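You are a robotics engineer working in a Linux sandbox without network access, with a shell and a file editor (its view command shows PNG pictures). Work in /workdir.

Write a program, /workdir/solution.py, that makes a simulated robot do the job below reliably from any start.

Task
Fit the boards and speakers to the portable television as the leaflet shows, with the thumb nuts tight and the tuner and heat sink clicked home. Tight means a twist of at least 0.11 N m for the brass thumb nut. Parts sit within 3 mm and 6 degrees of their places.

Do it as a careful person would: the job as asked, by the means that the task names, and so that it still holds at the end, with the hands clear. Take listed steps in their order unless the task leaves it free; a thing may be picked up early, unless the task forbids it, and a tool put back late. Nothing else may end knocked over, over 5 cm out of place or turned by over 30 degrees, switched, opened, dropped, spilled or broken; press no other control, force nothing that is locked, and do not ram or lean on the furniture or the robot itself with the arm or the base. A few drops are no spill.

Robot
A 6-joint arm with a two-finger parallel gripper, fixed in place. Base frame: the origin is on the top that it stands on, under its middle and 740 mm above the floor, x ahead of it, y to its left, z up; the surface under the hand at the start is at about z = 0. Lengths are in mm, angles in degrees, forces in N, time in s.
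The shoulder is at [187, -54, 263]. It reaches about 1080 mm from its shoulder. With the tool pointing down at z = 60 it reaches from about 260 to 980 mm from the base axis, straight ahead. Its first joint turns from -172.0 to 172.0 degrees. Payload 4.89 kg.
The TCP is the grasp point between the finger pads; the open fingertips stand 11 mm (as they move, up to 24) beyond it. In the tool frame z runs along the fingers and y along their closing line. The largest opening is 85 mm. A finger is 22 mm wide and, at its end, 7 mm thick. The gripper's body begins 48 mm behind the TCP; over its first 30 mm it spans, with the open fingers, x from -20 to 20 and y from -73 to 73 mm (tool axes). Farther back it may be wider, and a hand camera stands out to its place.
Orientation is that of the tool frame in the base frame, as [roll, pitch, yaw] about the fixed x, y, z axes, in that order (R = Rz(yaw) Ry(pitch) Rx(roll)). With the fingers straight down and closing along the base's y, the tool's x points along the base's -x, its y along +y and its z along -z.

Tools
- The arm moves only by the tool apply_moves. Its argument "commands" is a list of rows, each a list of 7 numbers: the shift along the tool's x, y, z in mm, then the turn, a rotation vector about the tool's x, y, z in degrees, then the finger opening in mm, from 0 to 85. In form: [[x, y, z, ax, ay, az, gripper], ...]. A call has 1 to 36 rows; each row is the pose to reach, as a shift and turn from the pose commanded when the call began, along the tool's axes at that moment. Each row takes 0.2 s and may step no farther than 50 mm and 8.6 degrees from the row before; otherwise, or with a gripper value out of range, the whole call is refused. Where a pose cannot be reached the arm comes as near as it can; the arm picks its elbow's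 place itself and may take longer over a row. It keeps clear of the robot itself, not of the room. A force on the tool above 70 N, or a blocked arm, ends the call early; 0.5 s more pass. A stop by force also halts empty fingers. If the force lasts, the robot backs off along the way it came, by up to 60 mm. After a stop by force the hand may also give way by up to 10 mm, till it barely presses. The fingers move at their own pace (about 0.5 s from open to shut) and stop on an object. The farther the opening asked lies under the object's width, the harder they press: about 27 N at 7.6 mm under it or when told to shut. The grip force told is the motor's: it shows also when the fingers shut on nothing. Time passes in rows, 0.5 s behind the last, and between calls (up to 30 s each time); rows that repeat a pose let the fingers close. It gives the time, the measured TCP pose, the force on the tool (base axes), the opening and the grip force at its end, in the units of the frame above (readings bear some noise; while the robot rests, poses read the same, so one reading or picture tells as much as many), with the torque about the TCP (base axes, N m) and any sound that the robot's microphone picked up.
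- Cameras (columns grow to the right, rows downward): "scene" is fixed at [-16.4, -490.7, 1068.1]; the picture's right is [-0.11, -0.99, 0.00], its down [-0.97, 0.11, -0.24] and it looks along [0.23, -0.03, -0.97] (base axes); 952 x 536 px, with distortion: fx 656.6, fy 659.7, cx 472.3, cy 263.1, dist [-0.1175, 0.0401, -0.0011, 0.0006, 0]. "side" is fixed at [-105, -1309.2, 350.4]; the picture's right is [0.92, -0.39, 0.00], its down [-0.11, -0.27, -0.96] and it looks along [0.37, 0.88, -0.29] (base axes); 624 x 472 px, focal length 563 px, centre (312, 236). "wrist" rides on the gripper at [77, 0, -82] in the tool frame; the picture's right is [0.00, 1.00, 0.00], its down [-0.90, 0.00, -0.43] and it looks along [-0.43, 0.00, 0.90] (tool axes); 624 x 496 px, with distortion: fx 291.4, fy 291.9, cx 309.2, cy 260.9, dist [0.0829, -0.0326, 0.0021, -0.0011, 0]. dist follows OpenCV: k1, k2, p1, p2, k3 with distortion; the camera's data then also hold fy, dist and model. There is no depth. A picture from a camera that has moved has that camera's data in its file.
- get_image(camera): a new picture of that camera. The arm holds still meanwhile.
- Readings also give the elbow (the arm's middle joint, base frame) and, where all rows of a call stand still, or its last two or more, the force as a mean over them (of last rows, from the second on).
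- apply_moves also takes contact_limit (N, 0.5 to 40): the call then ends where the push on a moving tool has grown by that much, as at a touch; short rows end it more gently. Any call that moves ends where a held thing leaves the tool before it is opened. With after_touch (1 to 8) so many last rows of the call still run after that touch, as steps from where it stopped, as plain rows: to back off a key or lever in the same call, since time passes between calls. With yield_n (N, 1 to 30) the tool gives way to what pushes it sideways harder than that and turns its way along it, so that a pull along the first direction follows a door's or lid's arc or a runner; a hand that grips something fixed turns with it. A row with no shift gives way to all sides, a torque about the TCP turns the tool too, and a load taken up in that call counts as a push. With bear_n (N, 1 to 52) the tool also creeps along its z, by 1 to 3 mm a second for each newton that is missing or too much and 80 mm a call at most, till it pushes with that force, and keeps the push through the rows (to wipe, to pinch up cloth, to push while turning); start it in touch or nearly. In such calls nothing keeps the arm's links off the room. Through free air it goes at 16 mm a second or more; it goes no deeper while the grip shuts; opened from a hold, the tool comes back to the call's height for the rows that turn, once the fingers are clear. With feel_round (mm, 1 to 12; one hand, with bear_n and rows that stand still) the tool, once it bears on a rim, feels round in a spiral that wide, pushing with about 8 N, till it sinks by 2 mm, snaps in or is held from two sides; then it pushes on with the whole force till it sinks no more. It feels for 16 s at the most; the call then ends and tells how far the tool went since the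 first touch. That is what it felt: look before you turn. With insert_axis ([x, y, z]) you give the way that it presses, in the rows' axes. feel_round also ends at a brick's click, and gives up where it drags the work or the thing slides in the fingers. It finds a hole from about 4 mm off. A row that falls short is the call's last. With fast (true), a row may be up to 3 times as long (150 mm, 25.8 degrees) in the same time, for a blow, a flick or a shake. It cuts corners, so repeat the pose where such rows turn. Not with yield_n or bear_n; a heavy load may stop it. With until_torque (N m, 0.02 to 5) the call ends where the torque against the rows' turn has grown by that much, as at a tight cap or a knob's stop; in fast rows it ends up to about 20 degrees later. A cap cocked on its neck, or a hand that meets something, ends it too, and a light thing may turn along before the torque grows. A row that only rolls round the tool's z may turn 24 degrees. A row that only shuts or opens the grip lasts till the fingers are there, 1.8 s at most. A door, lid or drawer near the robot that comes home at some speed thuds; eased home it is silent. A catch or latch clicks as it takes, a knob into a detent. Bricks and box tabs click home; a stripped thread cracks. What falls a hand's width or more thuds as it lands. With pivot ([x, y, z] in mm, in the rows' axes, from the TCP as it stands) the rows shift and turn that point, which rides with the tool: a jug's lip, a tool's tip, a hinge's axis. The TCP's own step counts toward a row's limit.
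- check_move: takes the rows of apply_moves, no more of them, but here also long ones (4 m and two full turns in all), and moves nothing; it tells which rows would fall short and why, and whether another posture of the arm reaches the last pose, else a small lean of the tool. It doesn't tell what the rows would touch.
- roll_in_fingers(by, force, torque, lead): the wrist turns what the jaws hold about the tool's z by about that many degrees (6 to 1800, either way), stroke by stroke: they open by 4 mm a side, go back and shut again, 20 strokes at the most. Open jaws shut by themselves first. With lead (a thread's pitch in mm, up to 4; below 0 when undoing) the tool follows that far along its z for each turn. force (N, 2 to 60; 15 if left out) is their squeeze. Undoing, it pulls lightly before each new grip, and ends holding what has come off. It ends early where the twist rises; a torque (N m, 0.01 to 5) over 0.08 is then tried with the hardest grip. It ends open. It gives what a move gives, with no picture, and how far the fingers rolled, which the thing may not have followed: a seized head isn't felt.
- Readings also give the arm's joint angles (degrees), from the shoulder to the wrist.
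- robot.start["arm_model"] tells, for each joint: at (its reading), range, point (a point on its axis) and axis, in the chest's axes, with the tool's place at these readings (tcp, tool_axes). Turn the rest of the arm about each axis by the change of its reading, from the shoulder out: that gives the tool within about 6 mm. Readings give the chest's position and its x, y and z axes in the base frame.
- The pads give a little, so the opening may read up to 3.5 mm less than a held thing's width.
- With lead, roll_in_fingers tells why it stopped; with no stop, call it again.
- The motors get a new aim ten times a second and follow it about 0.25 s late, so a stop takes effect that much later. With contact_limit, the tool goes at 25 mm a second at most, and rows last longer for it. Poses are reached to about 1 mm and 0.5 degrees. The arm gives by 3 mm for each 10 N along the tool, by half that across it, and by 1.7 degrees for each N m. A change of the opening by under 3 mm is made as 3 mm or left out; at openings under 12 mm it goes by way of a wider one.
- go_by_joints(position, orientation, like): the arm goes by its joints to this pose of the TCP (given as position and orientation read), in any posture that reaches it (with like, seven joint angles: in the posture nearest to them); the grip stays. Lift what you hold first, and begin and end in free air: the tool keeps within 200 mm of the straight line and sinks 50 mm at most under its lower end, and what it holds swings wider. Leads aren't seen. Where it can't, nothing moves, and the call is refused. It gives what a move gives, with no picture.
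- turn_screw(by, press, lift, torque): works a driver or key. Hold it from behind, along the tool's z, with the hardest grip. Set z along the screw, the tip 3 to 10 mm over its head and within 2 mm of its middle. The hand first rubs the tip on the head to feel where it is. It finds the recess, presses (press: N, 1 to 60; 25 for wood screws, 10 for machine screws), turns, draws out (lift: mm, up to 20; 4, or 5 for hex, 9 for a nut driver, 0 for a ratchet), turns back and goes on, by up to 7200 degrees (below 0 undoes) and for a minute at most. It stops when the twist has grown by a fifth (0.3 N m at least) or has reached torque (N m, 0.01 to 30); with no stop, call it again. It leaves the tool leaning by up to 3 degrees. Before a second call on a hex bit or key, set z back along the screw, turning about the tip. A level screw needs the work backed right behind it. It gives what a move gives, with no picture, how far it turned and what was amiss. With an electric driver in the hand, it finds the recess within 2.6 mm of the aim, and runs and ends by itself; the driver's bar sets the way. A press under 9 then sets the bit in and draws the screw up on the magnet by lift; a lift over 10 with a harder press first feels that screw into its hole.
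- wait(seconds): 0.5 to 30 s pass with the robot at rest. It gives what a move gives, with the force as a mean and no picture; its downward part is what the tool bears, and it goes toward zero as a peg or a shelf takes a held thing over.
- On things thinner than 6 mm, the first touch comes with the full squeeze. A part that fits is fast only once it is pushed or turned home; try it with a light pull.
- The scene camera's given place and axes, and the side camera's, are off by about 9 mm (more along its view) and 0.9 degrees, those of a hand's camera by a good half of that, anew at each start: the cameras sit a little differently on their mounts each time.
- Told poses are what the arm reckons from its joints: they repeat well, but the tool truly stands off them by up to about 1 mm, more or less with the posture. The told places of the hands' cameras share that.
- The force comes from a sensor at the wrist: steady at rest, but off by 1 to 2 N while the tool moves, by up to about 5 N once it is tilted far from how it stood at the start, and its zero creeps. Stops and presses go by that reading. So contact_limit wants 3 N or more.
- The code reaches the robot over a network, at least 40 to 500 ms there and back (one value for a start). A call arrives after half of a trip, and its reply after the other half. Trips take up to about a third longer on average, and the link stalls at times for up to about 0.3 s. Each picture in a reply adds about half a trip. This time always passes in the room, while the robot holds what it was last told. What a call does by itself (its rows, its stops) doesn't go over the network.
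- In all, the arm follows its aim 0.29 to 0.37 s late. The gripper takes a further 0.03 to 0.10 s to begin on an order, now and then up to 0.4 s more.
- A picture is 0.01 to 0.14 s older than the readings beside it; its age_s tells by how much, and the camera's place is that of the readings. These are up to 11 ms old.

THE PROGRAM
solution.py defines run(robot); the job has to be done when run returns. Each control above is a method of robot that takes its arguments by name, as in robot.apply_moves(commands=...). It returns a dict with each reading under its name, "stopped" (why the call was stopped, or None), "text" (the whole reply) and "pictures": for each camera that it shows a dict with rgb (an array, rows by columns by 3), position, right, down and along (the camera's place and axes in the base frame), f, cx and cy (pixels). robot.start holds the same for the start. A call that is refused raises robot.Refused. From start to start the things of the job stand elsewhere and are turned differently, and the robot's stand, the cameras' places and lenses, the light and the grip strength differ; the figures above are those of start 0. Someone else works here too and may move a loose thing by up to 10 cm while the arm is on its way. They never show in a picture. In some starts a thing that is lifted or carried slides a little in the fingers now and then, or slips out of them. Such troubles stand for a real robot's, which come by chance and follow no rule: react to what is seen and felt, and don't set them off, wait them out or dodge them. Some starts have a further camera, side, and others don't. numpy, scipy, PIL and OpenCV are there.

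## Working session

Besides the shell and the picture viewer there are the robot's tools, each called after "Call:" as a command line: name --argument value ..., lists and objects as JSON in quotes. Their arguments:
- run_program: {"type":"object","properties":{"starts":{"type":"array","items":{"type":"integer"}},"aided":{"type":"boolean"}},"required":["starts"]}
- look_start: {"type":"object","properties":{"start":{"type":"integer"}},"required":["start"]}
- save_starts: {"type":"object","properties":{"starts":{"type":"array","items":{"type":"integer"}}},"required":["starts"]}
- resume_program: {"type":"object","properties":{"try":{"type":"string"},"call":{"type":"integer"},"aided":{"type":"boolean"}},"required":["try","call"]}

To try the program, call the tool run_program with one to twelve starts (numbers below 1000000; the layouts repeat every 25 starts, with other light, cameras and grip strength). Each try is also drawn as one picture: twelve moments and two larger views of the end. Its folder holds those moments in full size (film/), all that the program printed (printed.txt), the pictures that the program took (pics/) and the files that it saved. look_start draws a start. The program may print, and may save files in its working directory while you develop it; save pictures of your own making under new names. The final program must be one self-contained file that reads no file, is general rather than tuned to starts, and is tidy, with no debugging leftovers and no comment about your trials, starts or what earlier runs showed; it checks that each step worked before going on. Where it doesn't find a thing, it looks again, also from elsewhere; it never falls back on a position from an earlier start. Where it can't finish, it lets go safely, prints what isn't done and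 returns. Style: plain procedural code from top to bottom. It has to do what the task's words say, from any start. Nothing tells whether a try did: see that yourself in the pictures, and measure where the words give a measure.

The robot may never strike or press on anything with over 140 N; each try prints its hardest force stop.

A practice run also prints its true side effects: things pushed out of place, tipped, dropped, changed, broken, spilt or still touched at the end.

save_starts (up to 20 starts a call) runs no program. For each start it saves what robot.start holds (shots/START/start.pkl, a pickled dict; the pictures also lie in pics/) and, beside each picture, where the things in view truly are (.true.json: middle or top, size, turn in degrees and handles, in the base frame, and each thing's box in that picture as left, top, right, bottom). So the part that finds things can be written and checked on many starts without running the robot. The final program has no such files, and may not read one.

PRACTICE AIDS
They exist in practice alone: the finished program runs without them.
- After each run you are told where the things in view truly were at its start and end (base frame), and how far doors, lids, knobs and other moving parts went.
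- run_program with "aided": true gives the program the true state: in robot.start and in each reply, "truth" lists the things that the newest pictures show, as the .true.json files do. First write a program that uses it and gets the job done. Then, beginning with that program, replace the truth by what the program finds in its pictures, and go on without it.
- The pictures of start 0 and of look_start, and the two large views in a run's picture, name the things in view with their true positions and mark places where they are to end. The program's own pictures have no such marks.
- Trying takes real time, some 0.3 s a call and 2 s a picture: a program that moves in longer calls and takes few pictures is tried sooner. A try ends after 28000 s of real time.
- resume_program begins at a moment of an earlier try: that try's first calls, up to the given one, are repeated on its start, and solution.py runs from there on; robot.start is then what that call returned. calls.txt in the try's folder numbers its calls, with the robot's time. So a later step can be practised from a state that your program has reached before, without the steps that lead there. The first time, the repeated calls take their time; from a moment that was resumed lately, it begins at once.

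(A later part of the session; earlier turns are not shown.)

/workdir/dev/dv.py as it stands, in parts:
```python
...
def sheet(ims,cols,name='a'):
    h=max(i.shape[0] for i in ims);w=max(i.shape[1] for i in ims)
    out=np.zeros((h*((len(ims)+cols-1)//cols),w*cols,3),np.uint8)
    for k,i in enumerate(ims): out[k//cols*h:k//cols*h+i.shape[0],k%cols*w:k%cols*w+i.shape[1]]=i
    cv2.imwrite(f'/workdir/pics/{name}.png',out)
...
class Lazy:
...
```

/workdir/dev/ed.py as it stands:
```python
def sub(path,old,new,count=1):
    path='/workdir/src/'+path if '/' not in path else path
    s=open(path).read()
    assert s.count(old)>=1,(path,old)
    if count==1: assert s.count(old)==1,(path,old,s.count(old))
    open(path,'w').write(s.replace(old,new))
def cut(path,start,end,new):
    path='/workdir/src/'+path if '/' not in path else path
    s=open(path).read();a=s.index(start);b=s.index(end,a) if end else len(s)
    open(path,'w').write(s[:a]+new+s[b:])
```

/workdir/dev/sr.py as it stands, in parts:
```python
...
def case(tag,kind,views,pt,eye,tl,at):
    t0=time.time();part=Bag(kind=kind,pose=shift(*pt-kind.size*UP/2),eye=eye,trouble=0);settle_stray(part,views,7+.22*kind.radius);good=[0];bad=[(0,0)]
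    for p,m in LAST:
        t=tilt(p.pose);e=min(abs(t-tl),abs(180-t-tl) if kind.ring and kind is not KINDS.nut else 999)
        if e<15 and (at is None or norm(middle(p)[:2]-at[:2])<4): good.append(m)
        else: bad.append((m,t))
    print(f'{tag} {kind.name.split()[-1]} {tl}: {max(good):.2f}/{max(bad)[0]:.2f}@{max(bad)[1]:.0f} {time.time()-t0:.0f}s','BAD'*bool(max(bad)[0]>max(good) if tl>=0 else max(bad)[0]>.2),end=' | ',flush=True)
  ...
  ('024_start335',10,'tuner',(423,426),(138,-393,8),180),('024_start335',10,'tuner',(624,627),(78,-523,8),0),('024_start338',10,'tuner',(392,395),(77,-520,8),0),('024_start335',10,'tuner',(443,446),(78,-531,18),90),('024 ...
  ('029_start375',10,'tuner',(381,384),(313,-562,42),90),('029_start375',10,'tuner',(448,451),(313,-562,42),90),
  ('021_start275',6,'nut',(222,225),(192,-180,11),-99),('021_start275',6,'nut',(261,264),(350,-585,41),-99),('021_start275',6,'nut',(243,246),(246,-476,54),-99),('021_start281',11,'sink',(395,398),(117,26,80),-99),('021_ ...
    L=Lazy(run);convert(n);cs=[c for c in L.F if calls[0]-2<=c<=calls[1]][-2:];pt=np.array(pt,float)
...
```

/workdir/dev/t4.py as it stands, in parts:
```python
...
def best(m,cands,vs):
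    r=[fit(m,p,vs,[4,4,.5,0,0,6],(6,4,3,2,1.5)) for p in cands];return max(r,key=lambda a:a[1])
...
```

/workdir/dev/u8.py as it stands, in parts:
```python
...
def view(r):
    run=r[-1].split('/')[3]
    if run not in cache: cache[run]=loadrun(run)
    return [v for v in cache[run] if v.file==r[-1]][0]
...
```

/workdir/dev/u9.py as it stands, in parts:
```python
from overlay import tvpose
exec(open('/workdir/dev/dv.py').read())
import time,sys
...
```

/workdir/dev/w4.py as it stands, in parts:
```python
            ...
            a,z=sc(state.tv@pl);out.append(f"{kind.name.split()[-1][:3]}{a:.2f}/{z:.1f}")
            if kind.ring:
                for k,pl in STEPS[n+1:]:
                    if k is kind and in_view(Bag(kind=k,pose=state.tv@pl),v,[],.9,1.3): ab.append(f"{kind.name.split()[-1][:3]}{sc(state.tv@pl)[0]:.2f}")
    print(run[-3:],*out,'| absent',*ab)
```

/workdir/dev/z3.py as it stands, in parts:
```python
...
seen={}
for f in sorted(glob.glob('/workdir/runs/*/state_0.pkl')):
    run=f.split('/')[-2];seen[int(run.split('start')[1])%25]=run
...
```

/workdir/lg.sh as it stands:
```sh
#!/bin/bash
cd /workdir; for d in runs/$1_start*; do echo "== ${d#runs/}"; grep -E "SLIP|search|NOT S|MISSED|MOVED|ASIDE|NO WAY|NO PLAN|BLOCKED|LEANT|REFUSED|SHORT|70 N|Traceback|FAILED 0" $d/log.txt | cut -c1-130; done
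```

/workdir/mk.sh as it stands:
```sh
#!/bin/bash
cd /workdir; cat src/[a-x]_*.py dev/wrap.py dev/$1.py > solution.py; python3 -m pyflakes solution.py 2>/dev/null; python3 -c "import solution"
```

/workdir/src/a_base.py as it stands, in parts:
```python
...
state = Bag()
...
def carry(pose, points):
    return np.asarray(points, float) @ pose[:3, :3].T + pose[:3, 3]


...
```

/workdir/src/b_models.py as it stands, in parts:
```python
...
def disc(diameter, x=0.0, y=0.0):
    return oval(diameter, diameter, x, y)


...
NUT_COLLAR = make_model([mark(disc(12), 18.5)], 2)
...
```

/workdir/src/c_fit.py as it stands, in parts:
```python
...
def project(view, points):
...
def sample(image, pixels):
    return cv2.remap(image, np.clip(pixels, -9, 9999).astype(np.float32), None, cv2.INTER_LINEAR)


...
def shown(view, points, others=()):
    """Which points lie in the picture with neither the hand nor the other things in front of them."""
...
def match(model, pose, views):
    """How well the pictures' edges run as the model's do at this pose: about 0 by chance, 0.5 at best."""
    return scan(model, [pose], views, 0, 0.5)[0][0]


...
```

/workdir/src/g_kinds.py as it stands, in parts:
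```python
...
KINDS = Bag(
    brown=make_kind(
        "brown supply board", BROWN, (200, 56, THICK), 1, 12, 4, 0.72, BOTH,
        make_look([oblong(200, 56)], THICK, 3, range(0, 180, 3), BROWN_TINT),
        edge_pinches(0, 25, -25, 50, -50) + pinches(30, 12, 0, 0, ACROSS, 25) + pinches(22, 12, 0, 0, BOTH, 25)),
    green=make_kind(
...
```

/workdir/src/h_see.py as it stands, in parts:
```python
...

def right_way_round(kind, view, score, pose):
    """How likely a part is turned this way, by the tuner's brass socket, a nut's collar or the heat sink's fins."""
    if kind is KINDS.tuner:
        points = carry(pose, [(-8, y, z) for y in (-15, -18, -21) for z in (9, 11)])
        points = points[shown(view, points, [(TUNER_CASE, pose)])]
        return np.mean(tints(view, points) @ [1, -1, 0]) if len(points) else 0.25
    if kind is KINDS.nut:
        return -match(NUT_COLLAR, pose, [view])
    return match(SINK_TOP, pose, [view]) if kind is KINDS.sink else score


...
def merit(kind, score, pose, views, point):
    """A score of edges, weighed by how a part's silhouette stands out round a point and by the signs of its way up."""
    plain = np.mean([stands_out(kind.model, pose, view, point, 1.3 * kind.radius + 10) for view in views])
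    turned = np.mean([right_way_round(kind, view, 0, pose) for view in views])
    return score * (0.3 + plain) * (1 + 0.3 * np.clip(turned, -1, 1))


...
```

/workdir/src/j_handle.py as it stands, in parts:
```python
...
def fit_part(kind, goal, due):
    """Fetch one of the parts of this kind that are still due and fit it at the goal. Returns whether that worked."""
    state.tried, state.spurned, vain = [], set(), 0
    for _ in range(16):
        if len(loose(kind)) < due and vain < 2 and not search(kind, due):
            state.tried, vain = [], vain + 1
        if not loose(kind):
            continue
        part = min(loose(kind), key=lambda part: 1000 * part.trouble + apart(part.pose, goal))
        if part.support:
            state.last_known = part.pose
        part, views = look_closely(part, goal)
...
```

View /workdir/pics/a.png

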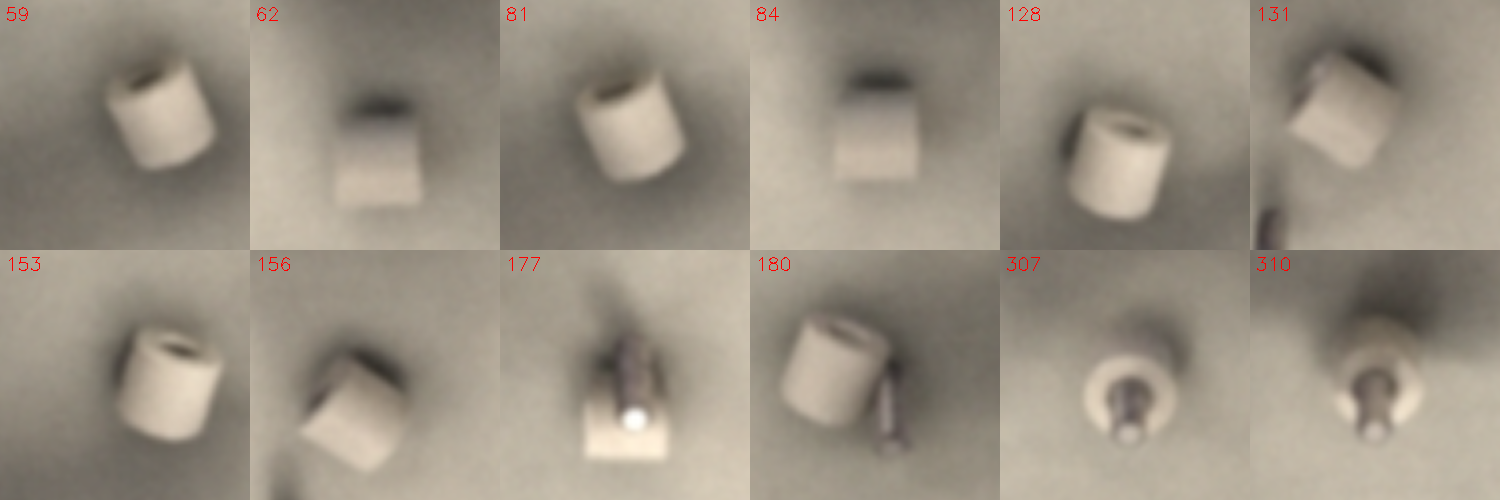

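```bash
cd /workdir; python3 - <<'E'
import sys;sys.path.insert(0,'dev')
from ed import *
sub('h_see.py','''def right_way_round(kind, view, score, pose):
    """How likely a part is turned this way, by the tuner's brass socket, a nut's collar or the heat sink's fins."""
''','''def bore_missing(kind, view, pose):
    """Above 0 where an end of a ring faces the camera, yet its bore does not stand out from it."""
    eye = carry(inv(pose), view.eye[:3, 3])
    points = np.c_[np.r_[disc(2), disc(9.5)], np.full(48, kind.size[2] * (eye[2] > 0))]
    bore, rim = np.split(sample(view.log, project(view, carry(pose, points))[None])[0], 2)
    return max(1.5 - norm(bore.mean(0) - np.median(rim, axis=0)) / 0.2, 0) * (abs(eye[2]) > 0.5 * norm(eye))


def right_way_round(kind, view, score, pose):
    """How likely a part is turned this way, by a ring's bore and collar, the tuner's socket or the heat sink's fins."""
''')
sub('h_see.py','''    if kind is KINDS.nut:
        return -match(NUT_COLLAR, pose, [view])
''','''    if kind.ring:
        return -bore_missing(kind, view, pose) - (match(NUT_COLLAR, pose, [view]) if kind is KINDS.nut else 0)
''')
sub('dev/sr.py',"  ('029_start375',10,'tuner',(381,384),(313,-562,42),90),('029_start375',10,'tuner',(448,451),(313,-562,42),90),\n",
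"  ('032_start419',0,'spacer',(59,62),(546,-175,40),90),('032_start419',0,'spacer',(81,84),(545,-175,40),90),('032_start419',0,'spacer',(128,131),(436,-118,40),90),('032_start419',0,'spacer',(153,156),(434,-107,40),90),('032_start419',0,'spacer',(177,180),(417,-11,40),90),('032_start419',0,'spacer',(105,108),(417,-11,40),90),('032_start419',1,'spacer',(307,310),(541,-135,40),0),('032_start419',1,'spacer',(316,319),(540,-136,40),0),\n")
sub('dev/sr.py',"    t0=time.time();part","    if len(sys.argv)>2 and not kind.ring: return\n    t0=time.time();part")
E
cd dev; (timeout 570 python3 sr.py 0 r > /tmp/n0 2>&1 &  timeout 570 python3 sr.py 1 r > /tmp/n1 2>&1; wait); cat /tmp/n0; echo; cat /tmp/n1
```

```text
305 nut 90: 0.33/0.25@137 5s  | 275 nut 180: 0.53/0.42@2 5s  | 281 spacer 0: 0.23/0.15@93 2s  | 336 nut 90: 0.31/0.26@46 4s  | 336 nut 180: 0.43/0.37@2 4s  | 336 nut 90: 0.34/0.21@177 4s  | 336 nut 0: 0.48/0.39@44 3s  | 338 nut 0: 0.51/0.43@175 3s  | 330 nut 0: 0.59/0.40@174 3s  | 330 spacer 0: 0.33/0.19@91 2s  | 419 spacer 90: 0.24/0.16@39 2s  | 419 spacer 90: 0.20/0.17@3 2s  | 419 spacer 90: 0.27/0.20@6 2s  | 419 spacer 90: 0.26/0.24@43 2s  | 419 spacer 90: 0.22/0.17@40 2s  | 419 spacer 90: 0.32/0.18@44 2s  | 419 spacer 0: 0.16/0.13@46 2s  | 419 spacer 0: 0.28/0.16@88 2s  | 275 nut -99: 0.00/0.10@135 4s  | 275 nut -99: 0.00/0.12@90 4s  | 275 nut -99: 0.00/0.07@90 6s  | 305 nut -99: 0.00/0.09@90 6s  | 
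1 nut 90: 0.30/0.20@178 7s  | 2 nut 0: 0.52/0.34@177 4s  | 3 bush 0: 0.67/0.39@44 2s  | 4 bush 90: 0.49/0.31@1 2s  | 5 spacer 180: 0.54/0.26@39 2s  | 6 spacer 90: 0.56/0.31@1 2s  | 8 nut 144: 0.49/0.38@40 3s  | 9 nut 90: 0.41/0.27@135 3s  | 10 bush 49: 0.48/0.34@3 2s  | 11 bush 180: 0.61/0.37@38 2s  | 12 spacer 90: 0.53/0.33@2 2s  | 13 spacer 90: 0.44/0.26@3 2s  | 14 spacer 0: 0.58/0.31@35 2s  | 17 spacer 0: 0.57/0.35@33 2s  | 18 spacer 0: 0.58/0.31@42 2s  | 19 spacer 0: 0.60/0.31@47 2s  | 22 nut 0: 0.56/0.32@175 4s  | 23 bush 0: 0.68/0.42@48 2s  | 24 bush 180: 0.65/0.35@51 2s  | 25 spacer 0: 0.59/0.29@49 2s  | 26 spacer 90: 0.46/0.24@0 2s  | 
```

```bash
cd /workdir; python3 - <<'E'
import sys;sys.path.insert(0,'dev')
from ed import *
sub('h_see.py','''    """A score of edges, weighed by how a part's silhouette stands out round a point and by the signs of its way up."""''',
'''    """A score of edges, weighed by how a part's silhouette stands out round a point and by how likely it lies that way."""''')
sub('h_see.py','''    return score * (0.3 + plain) * (1 + 0.3 * np.clip(turned, -1, 1))''','''    propped = np.abs(pose[2, :3]).max() < 0.95
    return score * (0.3 + plain) * (1 + 0.3 * np.clip(turned, -1, 1)) * (1 - 0.12 * propped)''')
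sub('j_handle.py','for _ in range(16):','for _ in range(30):')
E
awk 'length>124 && !/log\(/{print FILENAME": "FNR}' src/*.py; cd dev; (timeout 570 python3 sr.py 0 > /tmp/n0 2>&1 &  timeout 570 python3 sr.py 1 > /tmp/n1 2>&1; wait); cat /tmp/n0 /tmp/n1 | tr '|' '\n' | grep -c . ; cat /tmp/n0 /tmp/n1 | tr '|' '\n' | grep "BAD\|Error"; cd ..; ./mk.sh m9; cp -r src bak/src_1400
```

```text
61
 281 sink -99: 0.00/0.25@31 15s BAD 
 335 tuner -99: 0.00/0.29@90 10s BAD 
```

Call:
run_program --starts '[429,430,432,433,434,435,438,440,442,445,447,448]'

```text
start 429: the program ran to its end; ended at 1481 s after 533 calls; force stops 0; side effects: none; picture: runs/033_start429/film.png
truly, at the start (base frame, mm): white spacer middle [91.0, -418.0, 6.0], turned -118.0 degrees; blue bush middle [71.0, -454.0, 5.0], turned -103.0 degrees; white spacer middle [27.0, -401.0, 6.0], turned -133.0 degrees; blue bush middle [180.0, -531.0, 5.0], turned 159.0 degrees; white spacer middle [56.0, -540.0, 6.0], turned -57.0 degrees; blue bush middle [153.0, -653.0, 5.0], turned -10.0 degrees; white spacer middle [71.0, -635.0, 6.0], turned 166.0 degrees; blue bush middle [12.0, -490.0, 5.0], turned 19.0 degrees; slim speaker middle [390.0, 122.0, 12.0], turned 14.0 degrees; slim speaker middle [408.0, -572.0, 12.0], turned -47.0 degrees; brown supply board middle [232.0, -30.0, 28.0], turned 0.0 degrees; green signal board middle [238.0, 144.0, 16.0], turned -120.0 degrees; brass thumb nut middle [246.0, -690.0, 7.0], turned -34.0 degrees; brass thumb nut middle [411.0, -358.0, 7.0], turned -76.0 degrees; brass thumb nut middle [311.0, -594.0, 7.0], turned -4.0 degrees; brass thumb nut middle [364.0, -663.0, 7.0], turned -122.0 degrees
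truly, at the end (base frame, mm): white spacer middle [337.0, -152.0, 40.0], turned -78.0 degrees; blue bush middle [189.0, -150.0, 39.0], turned -100.0 degrees; white spacer middle [337.0, -329.0, 40.0], turned -133.0 degrees; blue bush middle [189.0, -250.0, 39.0], turned 130.0 degrees; white spacer middle [266.0, -252.0, 40.0], turned -57.0 degrees; blue bush middle [189.0, -430.0, 39.0], turned 55.0 degrees; white spacer middle [265.0, -428.0, 40.0], turned -179.0 degrees; blue bush middle [189.0, -330.0, 39.0], turned 32.0 degrees; slim speaker middle [189.0, -200.0, 47.0], turned 90.0 degrees; slim speaker middle [189.0, -379.0, 47.0], turned -90.0 degrees; brown supply board middle [337.0, -240.0, 58.0], turned -90.0 degrees; green signal board middle [266.0, -340.0, 53.0], turned -90.0 degrees; brass thumb nut middle [265.0, -428.0, 55.0], turned -8.0 degrees; brass thumb nut middle [337.0, -152.0, 55.0], turned -100.0 degrees; brass thumb nut middle [337.0, -328.0, 54.0], turned -103.0 degrees; brass thumb nut middle [265.0, -252.0, 54.0], turned -125.0 degrees
All parts are fitted.

start 430: the program ran to its end; ended at 1523 s after 535 calls; force stops 0; side effects: none; picture: runs/033_start430/film.png
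truly, at the start (base frame, mm): white spacer middle [220.0, -546.0, 6.0], turned -103.0 degrees; blue bush middle [73.0, -500.0, 5.0], turned -24.0 degrees; white spacer middle [145.0, -686.0, 6.0], turned -79.0 degrees; blue bush middle [184.0, -742.0, 5.0], turned 50.0 degrees; white spacer middle [202.0, -636.0, 6.0], turned -39.0 degrees; blue bush middle [108.0, -722.0, 5.0], turned -93.0 degrees; white spacer middle [170.0, -578.0, 6.0], turned 166.0 degrees; blue bush middle [155.0, -613.0, 5.0], turned 147.0 degrees; slim speaker middle [402.0, 144.0, 12.0], turned 123.0 degrees; slim speaker middle [304.0, -588.0, 12.0], turned -88.0 degrees; brown supply board middle [232.0, -30.0, 28.0], turned 0.0 degrees; green signal board middle [284.0, 120.0, 20.0], turned 73.0 degrees; brass thumb nut middle [254.0, -633.0, 7.0], turned 85.0 degrees; brass thumb nut middle [254.0, -512.0, 7.0], turned 174.0 degrees; brass thumb nut middle [350.0, -585.0, 7.0], turned 13.0 degrees; brass thumb nut middle [376.0, -700.0, 7.0], turned -143.0 degrees
truly, at the end (base frame, mm): white spacer middle [337.0, -152.0, 40.0], turned -63.0 degrees; blue bush middle [189.0, -150.0, 39.0], turned -39.0 degrees; white spacer middle [265.0, -429.0, 40.0], turned -79.0 degrees; blue bush middle [189.0, -430.0, 39.0], turned -5.0 degrees; white spacer middle [265.0, -252.0, 40.0], turned -53.0 degrees; blue bush middle [189.0, -330.0, 39.0], turned -34.0 degrees; white spacer middle [337.0, -328.0, 40.0], turned -156.0 degrees; blue bush middle [189.0, -250.0, 39.0], turned 116.0 degrees; slim speaker middle [189.0, -380.0, 47.0], turned 90.0 degrees; slim speaker middle [189.0, -200.0, 47.0], turned -90.0 degrees; brown supply board middle [337.0, -240.0, 58.0], turned -90.0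 degrees; green signal board middle [265.0, -341.0, 53.0], turned -90.0 degrees; brass thumb nut middle [265.0, -252.0, 54.0], turned 13.0 degrees; brass thumb nut middle [337.0, -152.0, 54.0], turned -165.0 degrees; brass thumb nut middle [337.0, -328.0, 54.0], turned 28.0 degrees; brass thumb nut middle [265.0, -428.0, 54.0], turned -122.0 degrees
All parts are fitted.

start 432: the program ran to its end; ended at 1687 s after 577 calls; force stops 0; side effects: none; picture: runs/033_start432/film.png
truly, at the start (base frame, mm): white spacer middle [102.0, -631.0, 6.0], turned 18.0 degrees; blue bush middle [77.0, -671.0, 5.0], turned -17.0 degrees; white spacer middle [64.0, -722.0, 6.0], turned -31.0 degrees; blue bush middle [246.0, -745.0, 5.0], turned 8.0 degrees; white spacer middle [180.0, -618.0, 6.0], turned 114.0 degrees; blue bush middle [62.0, -529.0, 5.0], turned 175.0 degrees; white spacer middle [146.0, -509.0, 6.0], turned -96.0 degrees; blue bush middle [222.0, -658.0, 5.0], turned 100.0 degrees; slim speaker middle [521.0, -36.0, 12.0], turned 51.0 degrees; slim speaker middle [419.0, -709.0, 12.0], turned -91.0 degrees; brown supply board middle [282.0, -130.0, 28.0], turned 0.0 degrees; green signal board middle [282.0, -40.0, 23.0], turned 0.0 degrees; brass thumb nut middle [432.0, -597.0, 7.0], turned 44.0 degrees; brass thumb nut middle [540.0, -622.0, 7.0], turned 20.0 degrees; brass thumb nut middle [305.0, -833.0, 7.0], turned -3.0 degrees; brass thumb nut middle [288.0, -694.0, 7.0], turned -150.0 degrees
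truly, at the end (base frame, mm): blue bush middle [239.0, -530.0, 39.0], turned -22.0 degrees; blue bush middle [239.0, -250.0, 39.0], turned 174.0 degrees; blue bush middle [239.0, -350.0, 39.0], turned 87.0 degrees; slim speaker middle [239.0, -300.0, 47.0], turned -90.0 degrees; slim speaker middle [239.0, -480.0, 47.0], turned -90.0 degrees; brown supply board middle [387.0, -340.0, 58.0], turned -90.0 degrees; green signal board middle [316.0, -439.0, 53.0], turned -90.0 degrees; brass thumb nut middle [387.0, -252.0, 54.0], turned -8.0 degrees; brass thumb nut middle [387.0, -428.0, 54.0], turned -2.0 degrees; brass thumb nut middle [315.0, -528.0, 54.0], turned -105.0 degrees; brass thumb nut middle [315.0, -352.0, 54.0], turned -108.0 degrees; silver tuner middle [303.0, -409.0, 56.0], turned -90.0 degrees; black heat sink middle [310.0, -470.0, 57.0], turned 90.0 degrees; television leaflet middle [574.0, -374.0, 133.0], turned -87.0 degrees
All parts are fitted.

start 433: the program ran to its end; ended at 1560 s after 533 calls; force stops 0; side effects: none; picture: runs/033_start433/film.png
truly, at the start (base frame, mm): white spacer middle [151.0, -747.0, 6.0], turned -40.0 degrees; blue bush middle [36.0, -544.0, 5.0], turned 113.0 degrees; white spacer middle [229.0, -804.0, 6.0], turned -154.0 degrees; blue bush middle [98.0, -541.0, 5.0], turned -144.0 degrees; white spacer middle [31.0, -590.0, 6.0], turned 94.0 degrees; blue bush middle [185.0, -692.0, 5.0], turned 33.0 degrees; white spacer middle [97.0, -587.0, 6.0], turned -176.0 degrees; blue bush middle [44.0, -726.0, 5.0], turned 79.0 degrees; slim speaker middle [390.0, -82.0, 12.0], turned 93.0 degrees; slim speaker middle [462.0, -723.0, 12.0], turned 169.0 degrees; brown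 supply board middle [232.0, -180.0, 28.0], turned 0.0 degrees; green signal board middle [232.0, -90.0, 23.0], turned 0.0 degrees; brass thumb nut middle [367.0, -715.0, 7.0], turned -76.0 degrees; brass thumb nut middle [331.0, -822.0, 7.0], turned 159.0 degrees; brass thumb nut middle [318.0, -686.0, 7.0], turned -16.0 degrees; brass thumb nut middle [317.0, -740.0, 7.0], turned -145.0 degrees
truly, at the end (base frame, mm): white spacer middle [265.0, -402.0, 40.0], turned -57.0 degrees; blue bush middle [189.0, -400.0, 39.0], turned 115.0 degrees; white spacer middle [265.0, -578.0, 40.0], turned -169.0 degrees; blue bush middle [189.0, -300.0, 39.0], turned -161.0 degrees; white spacer middle [337.0, -478.0, 40.0], turned 140.0 degrees; blue bush middle [189.0, -480.0, 39.0], turned 34.0 degrees; white spacer middle [337.0, -302.0, 40.0], turned -132.0 degrees; blue bush middle [189.0, -580.0, 39.0], turned 111.0 degrees; slim speaker middle [189.0, -350.0, 47.0], turned 90.0 degrees; slim speaker middle [190.0, -530.0, 47.0], turned 90.0 degrees; brown supply board middle [337.0, -391.0, 58.0], turned -90.0 degrees; green signal board middle [266.0, -490.0, 53.0], turned -90.0 degrees; brass thumb nut middle [337.0, -478.0, 55.0], turned -126.0 degrees; brass thumb nut middle [265.0, -578.0, 54.0], turned 65.0 degrees; brass thumb nut middle [337.0, -302.0, 54.0], turned 37.0 degrees; brass thumb nut middle [265.0, -402.0, 54.0], turned -108.0 degrees
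All parts are fitted.

start 434: the program ran to its end; ended at 1519 s after 525 calls; force stops 0; side effects: none; picture: runs/033_start434/film.png
truly, at the start (base frame, mm): white spacer middle [182.0, -669.0, 6.0], turned -74.0 degrees; blue bush middle [228.0, -677.0, 5.0], turned 60.0 degrees; white spacer middle [138.0, -708.0, 6.0], turned 121.0 degrees; blue bush middle [90.0, -732.0, 5.0], turned 21.0 degrees; white spacer middle [127.0, -592.0, 6.0], turned 117.0 degrees; blue bush middle [166.0, -836.0, 5.0], turned -41.0 degrees; white spacer middle [217.0, -843.0, 6.0], turned 67.0 degrees; blue bush middle [210.0, -724.0, 5.0], turned 92.0 degrees; slim speaker middle [510.0, -29.0, 12.0], turned 135.0 degrees; slim speaker middle [423.0, -717.0, 12.0], turned -86.0 degrees; brown supply board middle [282.0, -180.0, 28.0], turned 0.0 degrees; green signal board middle [296.0, -6.0, 10.0], turned -83.0 degrees; brass thumb nut middle [315.0, -663.0, 7.0], turned -129.0 degrees; brass thumb nut middle [363.0, -809.0, 7.0], turned 134.0 degrees; brass thumb nut middle [285.0, -720.0, 7.0], turned -150.0 degrees; brass thumb nut middle [367.0, -659.0, 7.0], turned 1.0 degrees
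truly, at the end (base frame, mm): white spacer middle [387.0, -479.0, 40.0], turned -74.0 degrees; blue bush middle [239.0, -300.0, 39.0], turned 121.0 degrees; white spacer middle [314.0, -402.0, 40.0], turned 123.0 degrees; blue bush middle [239.0, -480.0, 39.0], turned 23.0 degrees; white spacer middle [387.0, -302.0, 40.0], turned 116.0 degrees; blue bush middle [239.0, -580.0, 39.0], turned -13.0 degrees; white spacer middle [315.0, -578.0, 40.0], turned 52.0 degrees; blue bush middle [239.0, -400.0, 39.0], turned 139.0 degrees; slim speaker middle [239.0, -530.0, 47.0], turned 90.0 degrees; slim speaker middle [238.0, -350.0, 47.0], turned -90.0 degrees; brown supply board middle [386.0, -391.0, 58.0], turned -90.0 degrees; green signal board middle [316.0, -491.0, 53.0], turned -90.0 degrees; brass thumb nut middle [387.0, -478.0, 54.0], turned -122.0 degrees; brass thumb nut middle [315.0, -578.0, 55.0], turned 161.0 degrees; brass thumb nut middle [315.0, -402.0, 54.0], turned -121.0 degrees; brass thumb nut middle [387.0, -302.0, 54.0], turned 37.0 degrees
All parts are fitted.

start 435: the program ran to its end; ended at 1543 s after 511 calls; force stops 0; side effects: none; picture: runs/033_start435/film.png
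truly, at the start (base frame, mm): white spacer middle [242.0, -815.0, 6.0], turned 139.0 degrees; blue bush middle [238.0, -746.0, 5.0], turned 82.0 degrees; white spacer middle [79.0, -616.0, 6.0], turned 138.0 degrees; blue bush middle [256.0, -689.0, 5.0], turned -180.0 degrees; white spacer middle [146.0, -840.0, 6.0], turned -138.0 degrees; blue bush middle [170.0, -745.0, 5.0], turned 167.0 degrees; white spacer middle [171.0, -664.0, 6.0], turned -71.0 degrees; blue bush middle [146.0, -565.0, 5.0], turned -52.0 degrees; slim speaker middle [465.0, -114.0, 12.0], turned -62.0 degrees; slim speaker middle [491.0, -719.0, 12.0], turned 144.0 degrees; brown supply board middle [282.0, -180.0, 28.0], turned 0.0 degrees; green signal board middle [307.0, 5.0, 10.0], turned -112.0 degrees; brass thumb nut middle [461.0, -531.0, 7.0], turned -176.0 degrees; brass thumb nut middle [304.0, -716.0, 7.0], turned 144.0 degrees; brass thumb nut middle [309.0, -868.0, 7.0], turned -48.0 degrees; brass thumb nut middle [360.0, -825.0, 7.0], turned 147.0 degrees
truly, at the end (base frame, mm): white spacer middle [316.0, -402.0, 40.0], turned 110.0 degrees; blue bush middle [239.0, -480.0, 39.0], turned 82.0 degrees; white spacer middle [388.0, -478.0, 40.0], turned -152.0 degrees; blue bush middle [239.0, -400.0, 39.0], turned -135.0 degrees; white spacer middle [315.0, -578.0, 40.0], turned -178.0 degrees; blue bush middle [239.0, -580.0, 39.0], turned 152.0 degrees; white spacer middle [387.0, -301.0, 40.0], turned -56.0 degrees; blue bush middle [239.0, -300.0, 39.0], turned -67.0 degrees; slim speaker middle [239.0, -350.0, 47.0], turned -90.0 degrees; slim speaker middle [240.0, -529.0, 47.0], turned 90.0 degrees; brown supply board middle [387.0, -390.0, 58.0], turned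 -90.0 degrees; green signal board middle [315.0, -490.0, 53.0], turned -90.0 degrees; brass thumb nut middle [387.0, -302.0, 54.0], turned 141.0 degrees; brass thumb nut middle [387.0, -478.0, 54.0], turned 102.0 degrees; brass thumb nut middle [315.0, -578.0, 54.0], turned -135.0 degrees; brass thumb nut middle [315.0, -402.0, 54.0], turned -140.0 degrees
All parts are fitted.

start 438: the program ran to its end; ended at 1618 s after 516 calls; force stops 0; side effects: none; picture: runs/033_start438/film.png
truly, at the start (base frame, mm): white spacer middle [232.0, -695.0, 6.0], turned -140.0 degrees; blue bush middle [171.0, -765.0, 5.0], turned 5.0 degrees; white spacer middle [112.0, -557.0, 6.0], turned 162.0 degrees; blue bush middle [79.0, -750.0, 5.0], turned 172.0 degrees; white spacer middle [152.0, -681.0, 6.0], turned 1.0 degrees; blue bush middle [204.0, -818.0, 5.0], turned 119.0 degrees; white spacer middle [118.0, -892.0, 6.0], turned 175.0 degrees; blue bush middle [122.0, -720.0, 5.0], turned 78.0 degrees; slim speaker middle [578.0, -133.0, 12.0], turned -66.0 degrees; slim speaker middle [397.0, -753.0, 12.0], turned 7.0 degrees; brown supply board middle [282.0, -180.0, 28.0], turned 0.0 degrees; green signal board middle [326.0, -18.0, 16.0], turned -15.0 degrees; brass thumb nut middle [353.0, -677.0, 7.0], turned -42.0 degrees; brass thumb nut middle [307.0, -861.0, 7.0], turned 119.0 degrees; brass thumb nut middle [290.0, -905.0, 7.0], turned -12.0 degrees; brass thumb nut middle [440.0, -697.0, 7.0], turned -72.0 degrees
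truly, at the end (base frame, mm): white spacer middle [388.0, -478.0, 40.0], turned -140.0 degrees; blue bush middle [239.0, -400.0, 39.0], turned 2.0 degrees; white spacer middle [387.0, -301.0, 40.0], turned 177.0 degrees; blue bush middle [239.0, -480.0, 39.0], turned -175.0 degrees; white spacer middle [315.0, -402.0, 40.0], turned -4.0 degrees; blue bush middle [239.0, -580.0, 39.0], turned 120.0 degrees; white spacer middle [315.0, -578.0, 40.0], turned -140.0 degrees; blue bush middle [239.0, -300.0, 39.0], turned 36.0 degrees; slim speaker middle [240.0, -351.0, 47.0], turned -90.0 degrees; slim speaker middle [239.0, -530.0, 47.0], turned 90.0 degrees; brown supply board middle [387.0, -390.0, 58.0], turned -90.0 degrees; green signal board middle [316.0, -491.0, 53.0], turned -90.0 degrees; brass thumb nut middle [387.0, -302.0, 54.0], turned 11.0 degrees; brass thumb nut middle [315.0, -402.0, 55.0], turned -165.0 degrees; brass thumb nut middle [315.0, -578.0, 54.0], turned -96.0 degrees; brass thumb nut middle [387.0, -478.0, 55.0], turned -120.0 degrees
All parts are fitted.

start 440: the program ran to its end; ended at 1683 s after 517 calls; force stops 0; side effects: none; picture: runs/033_start440/film.png
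truly, at the start (base frame, mm): white spacer middle [643.0, -433.0, 6.0], turned -121.0 degrees; blue bush middle [697.0, -326.0, 5.0], turned 75.0 degrees; white spacer middle [449.0, -278.0, 6.0], turned 27.0 degrees; blue bush middle [721.0, -440.0, 5.0], turned -19.0 degrees; white spacer middle [560.0, -364.0, 6.0], turned 111.0 degrees; blue bush middle [579.0, -330.0, 5.0], turned 86.0 degrees; white spacer middle [599.0, -292.0, 6.0], turned 54.0 degrees; blue bush middle [653.0, -297.0, 5.0], turned 93.0 degrees; slim speaker middle [437.0, 372.0, 12.0], turned -25.0 degrees; slim speaker middle [850.0, -136.0, 12.0], turned 47.0 degrees; brown supply board middle [291.0, 107.0, 28.0], turned 45.0 degrees; green signal board middle [218.0, 231.0, 20.0], turned 169.0 degrees; brass thumb nut middle [837.0, -315.0, 7.0], turned 38.0 degrees; brass thumb nut middle [622.0, 36.0, 7.0], turned -141.0 degrees; brass thumb nut middle [703.0, -239.0, 7.0], turned 82.0 degrees; brass thumb nut middle [742.0, -120.0, 7.0], turned -29.0 degrees
truly, at the end (base frame, mm): white spacer middle [596.0, -151.0, 40.0], turned -121.0 degrees; blue bush middle [473.0, -135.0, 39.0], turned 46.0 degrees; white spacer middle [451.0, 96.0, 40.0], turned 29.0 degrees; blue bush middle [544.0, -206.0, 39.0], turned 25.0 degrees; white spacer middle [471.0, -26.0, 40.0], turned 111.0 degrees; blue bush middle [346.0, -8.0, 39.0], turned 143.0 degrees; white spacer middle [576.0, -29.0, 40.0], turned 54.0 degrees; blue bush middle [417.0, -78.0, 39.0], turned 139.0 degrees; slim speaker middle [381.0, -42.0, 47.0], turned -45.0 degrees; slim speaker middle [509.0, -170.0, 47.0], turned -45.0 degrees; brown supply board middle [514.0, 33.0, 58.0], turned -45.0 degrees; green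 signal board middle [534.0, -88.0, 53.0], turned -45.0 degrees; brass thumb nut middle [596.0, -151.0, 54.0], turned 69.0 degrees; brass thumb nut middle [452.0, 95.0, 54.0], turned -180.0 degrees; brass thumb nut middle [472.0, -26.0, 54.0], turned 103.0 degrees; brass thumb nut middle [576.0, -29.0, 54.0], turned -23.0 degrees
All parts are fitted.

start 442: the program ran to its end; ended at 1792 s after 598 calls; force stops 0; side effects: none; picture: runs/033_start442/film.png
truly, at the start (base frame, mm): white spacer middle [182.0, -817.0, 6.0], turned -48.0 degrees; blue bush middle [201.0, -702.0, 5.0], turned -18.0 degrees; white spacer middle [79.0, -855.0, 6.0], turned -48.0 degrees; blue bush middle [171.0, -747.0, 5.0], turned -21.0 degrees; white spacer middle [166.0, -590.0, 6.0], turned 12.0 degrees; blue bush middle [136.0, -692.0, 5.0], turned 75.0 degrees; white spacer middle [41.0, -585.0, 6.0], turned -173.0 degrees; blue bush middle [76.0, -659.0, 5.0], turned 39.0 degrees; slim speaker middle [461.0, -86.0, 12.0], turned 117.0 degrees; slim speaker middle [293.0, -730.0, 12.0], turned -5.0 degrees; brown supply board middle [232.0, -130.0, 28.0], turned 0.0 degrees; green signal board middle [232.0, -40.0, 23.0], turned 0.0 degrees; brass thumb nut middle [297.0, -677.0, 7.0], turned 1.0 degrees; brass thumb nut middle [396.0, -625.0, 7.0], turned -5.0 degrees; brass thumb nut middle [274.0, -827.0, 7.0], turned 22.0 degrees; brass thumb nut middle [331.0, -624.0, 7.0], turned 164.0 degrees
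truly, at the end (base frame, mm): white spacer middle [265.0, -352.0, 40.0], turned -94.0 degrees; blue bush middle [189.0, -430.0, 39.0], turned 25.0 degrees; white spacer middle [265.0, -528.0, 40.0], turned -64.0 degrees; blue bush middle [189.0, -530.0, 39.0], turned -54.0 degrees; white spacer middle [337.0, -252.0, 40.0], turned 57.0 degrees; blue bush middle [189.0, -350.0, 39.0], turned 91.0 degrees; white spacer middle [337.0, -429.0, 40.0], turned -113.0 degrees; blue bush middle [189.0, -250.0, 39.0], turned -7.0 degrees; slim speaker middle [189.0, -300.0, 47.0], turned 90.0 degrees; slim speaker middle [189.0, -480.0, 47.0], turned -90.0 degrees; brown supply board middle [337.0, -340.0, 58.0], turned -90.0 degrees; green signal board middle [265.0, -440.0, 53.0], turned -90.0 degrees; brass thumb nut middle [265.0, -352.0, 54.0], turned 22.0 degrees; brass thumb nut middle [337.0, -428.0, 54.0], turned -58.0 degrees; brass thumb nut middle [265.0, -528.0, 54.0], turned -31.0 degrees; brass thumb nut middle [337.0, -252.0, 54.0], turned -165.0 degrees
All parts are fitted.

start 445: the program ran to its end; ended at 1590 s after 518 calls; force stops 0; side effects: none; picture: runs/033_start445/film.png
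truly, at the start (base frame, mm): white spacer middle [141.0, -834.0, 6.0], turned 106.0 degrees; blue bush middle [7.0, -572.0, 5.0], turned 12.0 degrees; white spacer middle [212.0, -693.0, 6.0], turned 83.0 degrees; blue bush middle [205.0, -749.0, 5.0], turned 140.0 degrees; white spacer middle [149.0, -793.0, 6.0], turned 127.0 degrees; blue bush middle [62.0, -590.0, 5.0], turned -40.0 degrees; white spacer middle [106.0, -631.0, 6.0], turned -57.0 degrees; blue bush middle [71.0, -810.0, 5.0], turned -51.0 degrees; slim speaker middle [393.0, -109.0, 12.0], turned 121.0 degrees; slim speaker middle [387.0, -747.0, 12.0], turned -99.0 degrees; brown supply board middle [232.0, -180.0, 28.0], turned 0.0 degrees; green signal board middle [232.0, -90.0, 23.0], turned 0.0 degrees; brass thumb nut middle [490.0, -763.0, 7.0], turned -171.0 degrees; brass thumb nut middle [267.0, -680.0, 7.0], turned -28.0 degrees; brass thumb nut middle [369.0, -847.0, 7.0], turned -79.0 degrees; brass thumb nut middle [282.0, -889.0, 7.0], turned -76.0 degrees
truly, at the end (base frame, mm): white spacer middle [265.0, -578.0, 40.0], turned 91.0 degrees; blue bush middle [189.0, -400.0, 39.0], turned 26.0 degrees; white spacer middle [337.0, -478.0, 40.0], turned 84.0 degrees; blue bush middle [189.0, -480.0, 39.0], turned -176.0 degrees; white spacer middle [266.0, -402.0, 40.0], turned 98.0 degrees; blue bush middle [189.0, -300.0, 39.0], turned -54.0 degrees; white spacer middle [337.0, -302.0, 40.0], turned -26.0 degrees; blue bush middle [189.0, -580.0, 39.0], turned -84.0 degrees; slim speaker middle [189.0, -350.0, 47.0], turned 90.0 degrees; slim speaker middle [189.0, -530.0, 47.0], turned -90.0 degrees; brown supply board middle [337.0, -390.0, 58.0], turned -90.0 degrees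; green signal board middle [265.0, -490.0, 53.0], turned -90.0 degrees; brass thumb nut middle [337.0, -478.0, 54.0], turned 101.0 degrees; brass thumb nut middle [337.0, -302.0, 54.0], turned 23.0 degrees; brass thumb nut middle [265.0, -402.0, 54.0], turned 157.0 degrees; brass thumb nut middle [265.0, -578.0, 54.0], turned -115.0 degrees
All parts are fitted.

start 447: the program ran to its end; ended at 1719 s after 603 calls; force stops 0; side effects: none; picture: runs/033_start447/film.png
truly, at the start (base frame, mm): white spacer middle [632.0, -362.0, 6.0], turned -101.0 degrees; blue bush middle [595.0, -311.0, 5.0], turned -6.0 degrees; white spacer middle [463.0, -438.0, 6.0], turned -118.0 degrees; blue bush middle [618.0, -277.0, 5.0], turned -158.0 degrees; white spacer middle [438.0, -290.0, 6.0], turned 16.0 degrees; blue bush middle [666.0, -404.0, 5.0], turned -127.0 degrees; white spacer middle [575.0, -439.0, 6.0], turned -3.0 degrees; blue bush middle [483.0, -318.0, 5.0], turned -179.0 degrees; slim speaker middle [332.0, 331.0, 12.0], turned 158.0 degrees; slim speaker middle [832.0, -120.0, 12.0], turned 93.0 degrees; brown supply board middle [291.0, 107.0, 28.0], turned 45.0 degrees; green signal board middle [184.0, 222.0, 11.0], turned -64.0 degrees; brass thumb nut middle [706.0, -143.0, 7.0], turned 124.0 degrees; brass thumb nut middle [765.0, -250.0, 7.0], turned 158.0 degrees; brass thumb nut middle [802.0, -289.0, 7.0], turned 2.0 degrees; brass thumb nut middle [666.0, -174.0, 7.0], turned -176.0 degrees
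truly, at the end (base frame, mm): white spacer middle [576.0, -28.0, 40.0], turned -82.0 degrees; blue bush middle [473.0, -135.0, 39.0], turned -36.0 degrees; white spacer middle [472.0, -26.0, 40.0], turned -92.0 degrees; blue bush middle [417.0, -78.0, 39.0], turned -113.0 degrees; white spacer middle [451.0, 96.0, 40.0], turned 17.0 degrees; blue bush middle [544.0, -206.0, 39.0], turned -156.0 degrees; white spacer middle [597.0, -151.0, 40.0], turned -5.0 degrees; blue bush middle [346.0, -8.0, 39.0], turned -106.0 degrees; slim speaker middle [381.0, -43.0, 47.0], turned 135.0 degrees; slim speaker middle [508.0, -170.0, 47.0], turned 135.0 degrees; brown supply board middle [514.0, 33.0, 58.0], turned -45.0 degrees; green signal board middle [533.0, -88.0, 53.0], turned -45.0 degrees; brass thumb nut middle [576.0, -29.0, 54.0], turned 116.0 degrees; brass thumb nut middle [472.0, -26.0, 54.0], turned -163.0 degrees; brass thumb nut middle [596.0, -151.0, 54.0], turned 15.0 degrees; brass thumb nut middle [452.0, 95.0, 54.0], turned 146.0 degrees
All parts are fitted.

start 448: the program ran to its end; ended at 1521 s after 521 calls; force stops 0; side effects: none; picture: runs/033_start448/film.png
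truly, at the start (base frame, mm): white spacer middle [39.0, -745.0, 6.0], turned 170.0 degrees; blue bush middle [22.0, -668.0, 5.0], turned 103.0 degrees; white spacer middle [2.0, -756.0, 6.0], turned -126.0 degrees; blue bush middle [-7.0, -601.0, 5.0], turned -163.0 degrees; white spacer middle [185.0, -740.0, 6.0], turned -155.0 degrees; blue bush middle [149.0, -641.0, 5.0], turned 71.0 degrees; white spacer middle [69.0, -839.0, 6.0], turned 173.0 degrees; blue bush middle [104.0, -788.0, 5.0], turned -23.0 degrees; slim speaker middle [454.0, -96.0, 12.0], turned -110.0 degrees; slim speaker middle [492.0, -726.0, 12.0], turned -127.0 degrees; brown supply board middle [232.0, -180.0, 28.0], turned 0.0 degrees; green signal board middle [232.0, -90.0, 23.0], turned 0.0 degrees; brass thumb nut middle [257.0, -786.0, 7.0], turned -60.0 degrees; brass thumb nut middle [235.0, -879.0, 7.0], turned -114.0 degrees; brass thumb nut middle [288.0, -879.0, 7.0], turned -125.0 degrees; brass thumb nut middle [332.0, -806.0, 7.0], turned 161.0 degrees
truly, at the end (base frame, mm): white spacer middle [337.0, -478.0, 40.0], turned -107.0 degrees; blue bush middle [189.0, -400.0, 39.0], turned -161.0 degrees; white spacer middle [338.0, -302.0, 40.0], turned -96.0 degrees; white spacer middle [266.0, -578.0, 40.0], turned -142.0 degrees; blue bush middle [189.0, -580.0, 39.0], turned 22.0 degrees; slim speaker middle [190.0, -350.0, 47.0], turned -90.0 degrees; slim speaker middle [189.0, -530.0, 47.0], turned 90.0 degrees; brown supply board middle [338.0, -390.0, 58.0], turned -90.0 degrees; green signal board middle [265.0, -490.0, 53.0], turned -90.0 degrees; brass thumb nut middle [337.0, -302.0, 54.0], turned 14.0 degrees; brass thumb nut middle [265.0, -578.0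, 54.0], turned 161.0 degrees; brass thumb nut middle [265.0, -402.0, 54.0], turned -59.0 degrees; brass thumb nut middle [337.0, -478.0, 55.0], turned -157.0 degrees; silver tuner middle [252.0, -460.0, 56.0], turned -90.0 degrees; black heat sink middle [260.0, -521.0, 57.0], turned -90.0 degrees; television leaflet middle [513.0, -436.0, 133.0], turned -89.0 degrees
All parts are fitted.
```

```bash
cd /workdir; ./lg.sh 033 | cut -c1-110 | grep -v "search " | tr '\n' ';' | sed 's/  */ /g; s/==/\n==/g'; cat > /tmp/t2.py <<'E'
exec(open('/workdir/dev/dv.py').read())
ims={}
for d in sorted(glob.glob('/workdir/runs/03[23]_start*')+glob.glob('/workdir/runs/02[89]_start*'))[::-1]:
    n=int(d.split('start')[-1])%25
    if n in ims or not os.path.exists(d+'/state_0.pkl'): continue
    L=Lazy(os.path.basename(d));card=state.room[5][1]
    g=np.array([[(x,y,0) for x in np.linspace(-210,210,320)] for y in np.linspace(303,0,230)]);P=carry(card,g);best=None
    for c in list(L.F)[:14]:
        v=L[c];sh=shown(v,P[::20,::20].reshape(-1,3)).mean();px=project(v,P[[0,0,-1,-1],[0,-1,-1,0]]);a=cv2.contourArea(px.astype(np.float32))*sh**8
        if best is None or a>best[0]: best=(a,v)
    im=sample(best[1].rgb,project(best[1],P))[:,:,::-1].astype(np.uint8).copy();cv2.putText(im,str(n),(3,18),0,.6,(0,0,255),2);ims[n]=im
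sheet([ims[k] for k in sorted(ims)],5)
E
python3 /tmp/t2.py
```

```text
== 033_start429;[460 1368] SLIP [ 153. -652.2 106.1 30.1 179.86];
== 033_start430;[176 336] MISSED;
== 033_start432;[41 84] NO PLAN white spacer [ 466.84 -176.19 0. 0. 0. ];[98 227] SLIP [ 154.5 -595. 110.1 -126.8 156.1];[440 1448] SLIP [ 240.6 -443.8 113.7 -64.3 180. ];
== 033_start433;
== 033_start434;[141 264] BLOCKED 11.92;[358 1232] MISSED;
== 033_start435;
== 033_start438;
== 033_start440;[352 1357] MOVED;
== 033_start442;[138 276] MISSED;[160 346] MISSED;[371 1331] NO WAY tuner [ 519.5 -701.34 0. 131.67 0. ];[374 1343] NO WAY tuner [ 519.5 -701.34 0. 131.67 0. ];[526 1649] MOVED;[591 1779] BLOCKED 9.0;
== 033_start445;
== 033_start447;[304 1026] SLIP [ 764.1 -261.3 113.5 -149.9 179.9];[376 1291] MISSED;[423 1390] SLIP [ 469.1 -225.7 115. 60.4 168. ];[446 1443] CARRY FAILED 0 None 13.1 [ 313.4 -285.8 34.5 -65.8 134.4];[450 1459] PUT ASIDE [ 474.68 -307.01 0.06 30.82 0.07] 9.07;[472 1499] BLOCKED 15.53;[549 1633] BLOCKED 17.9;
== 033_start448;
```

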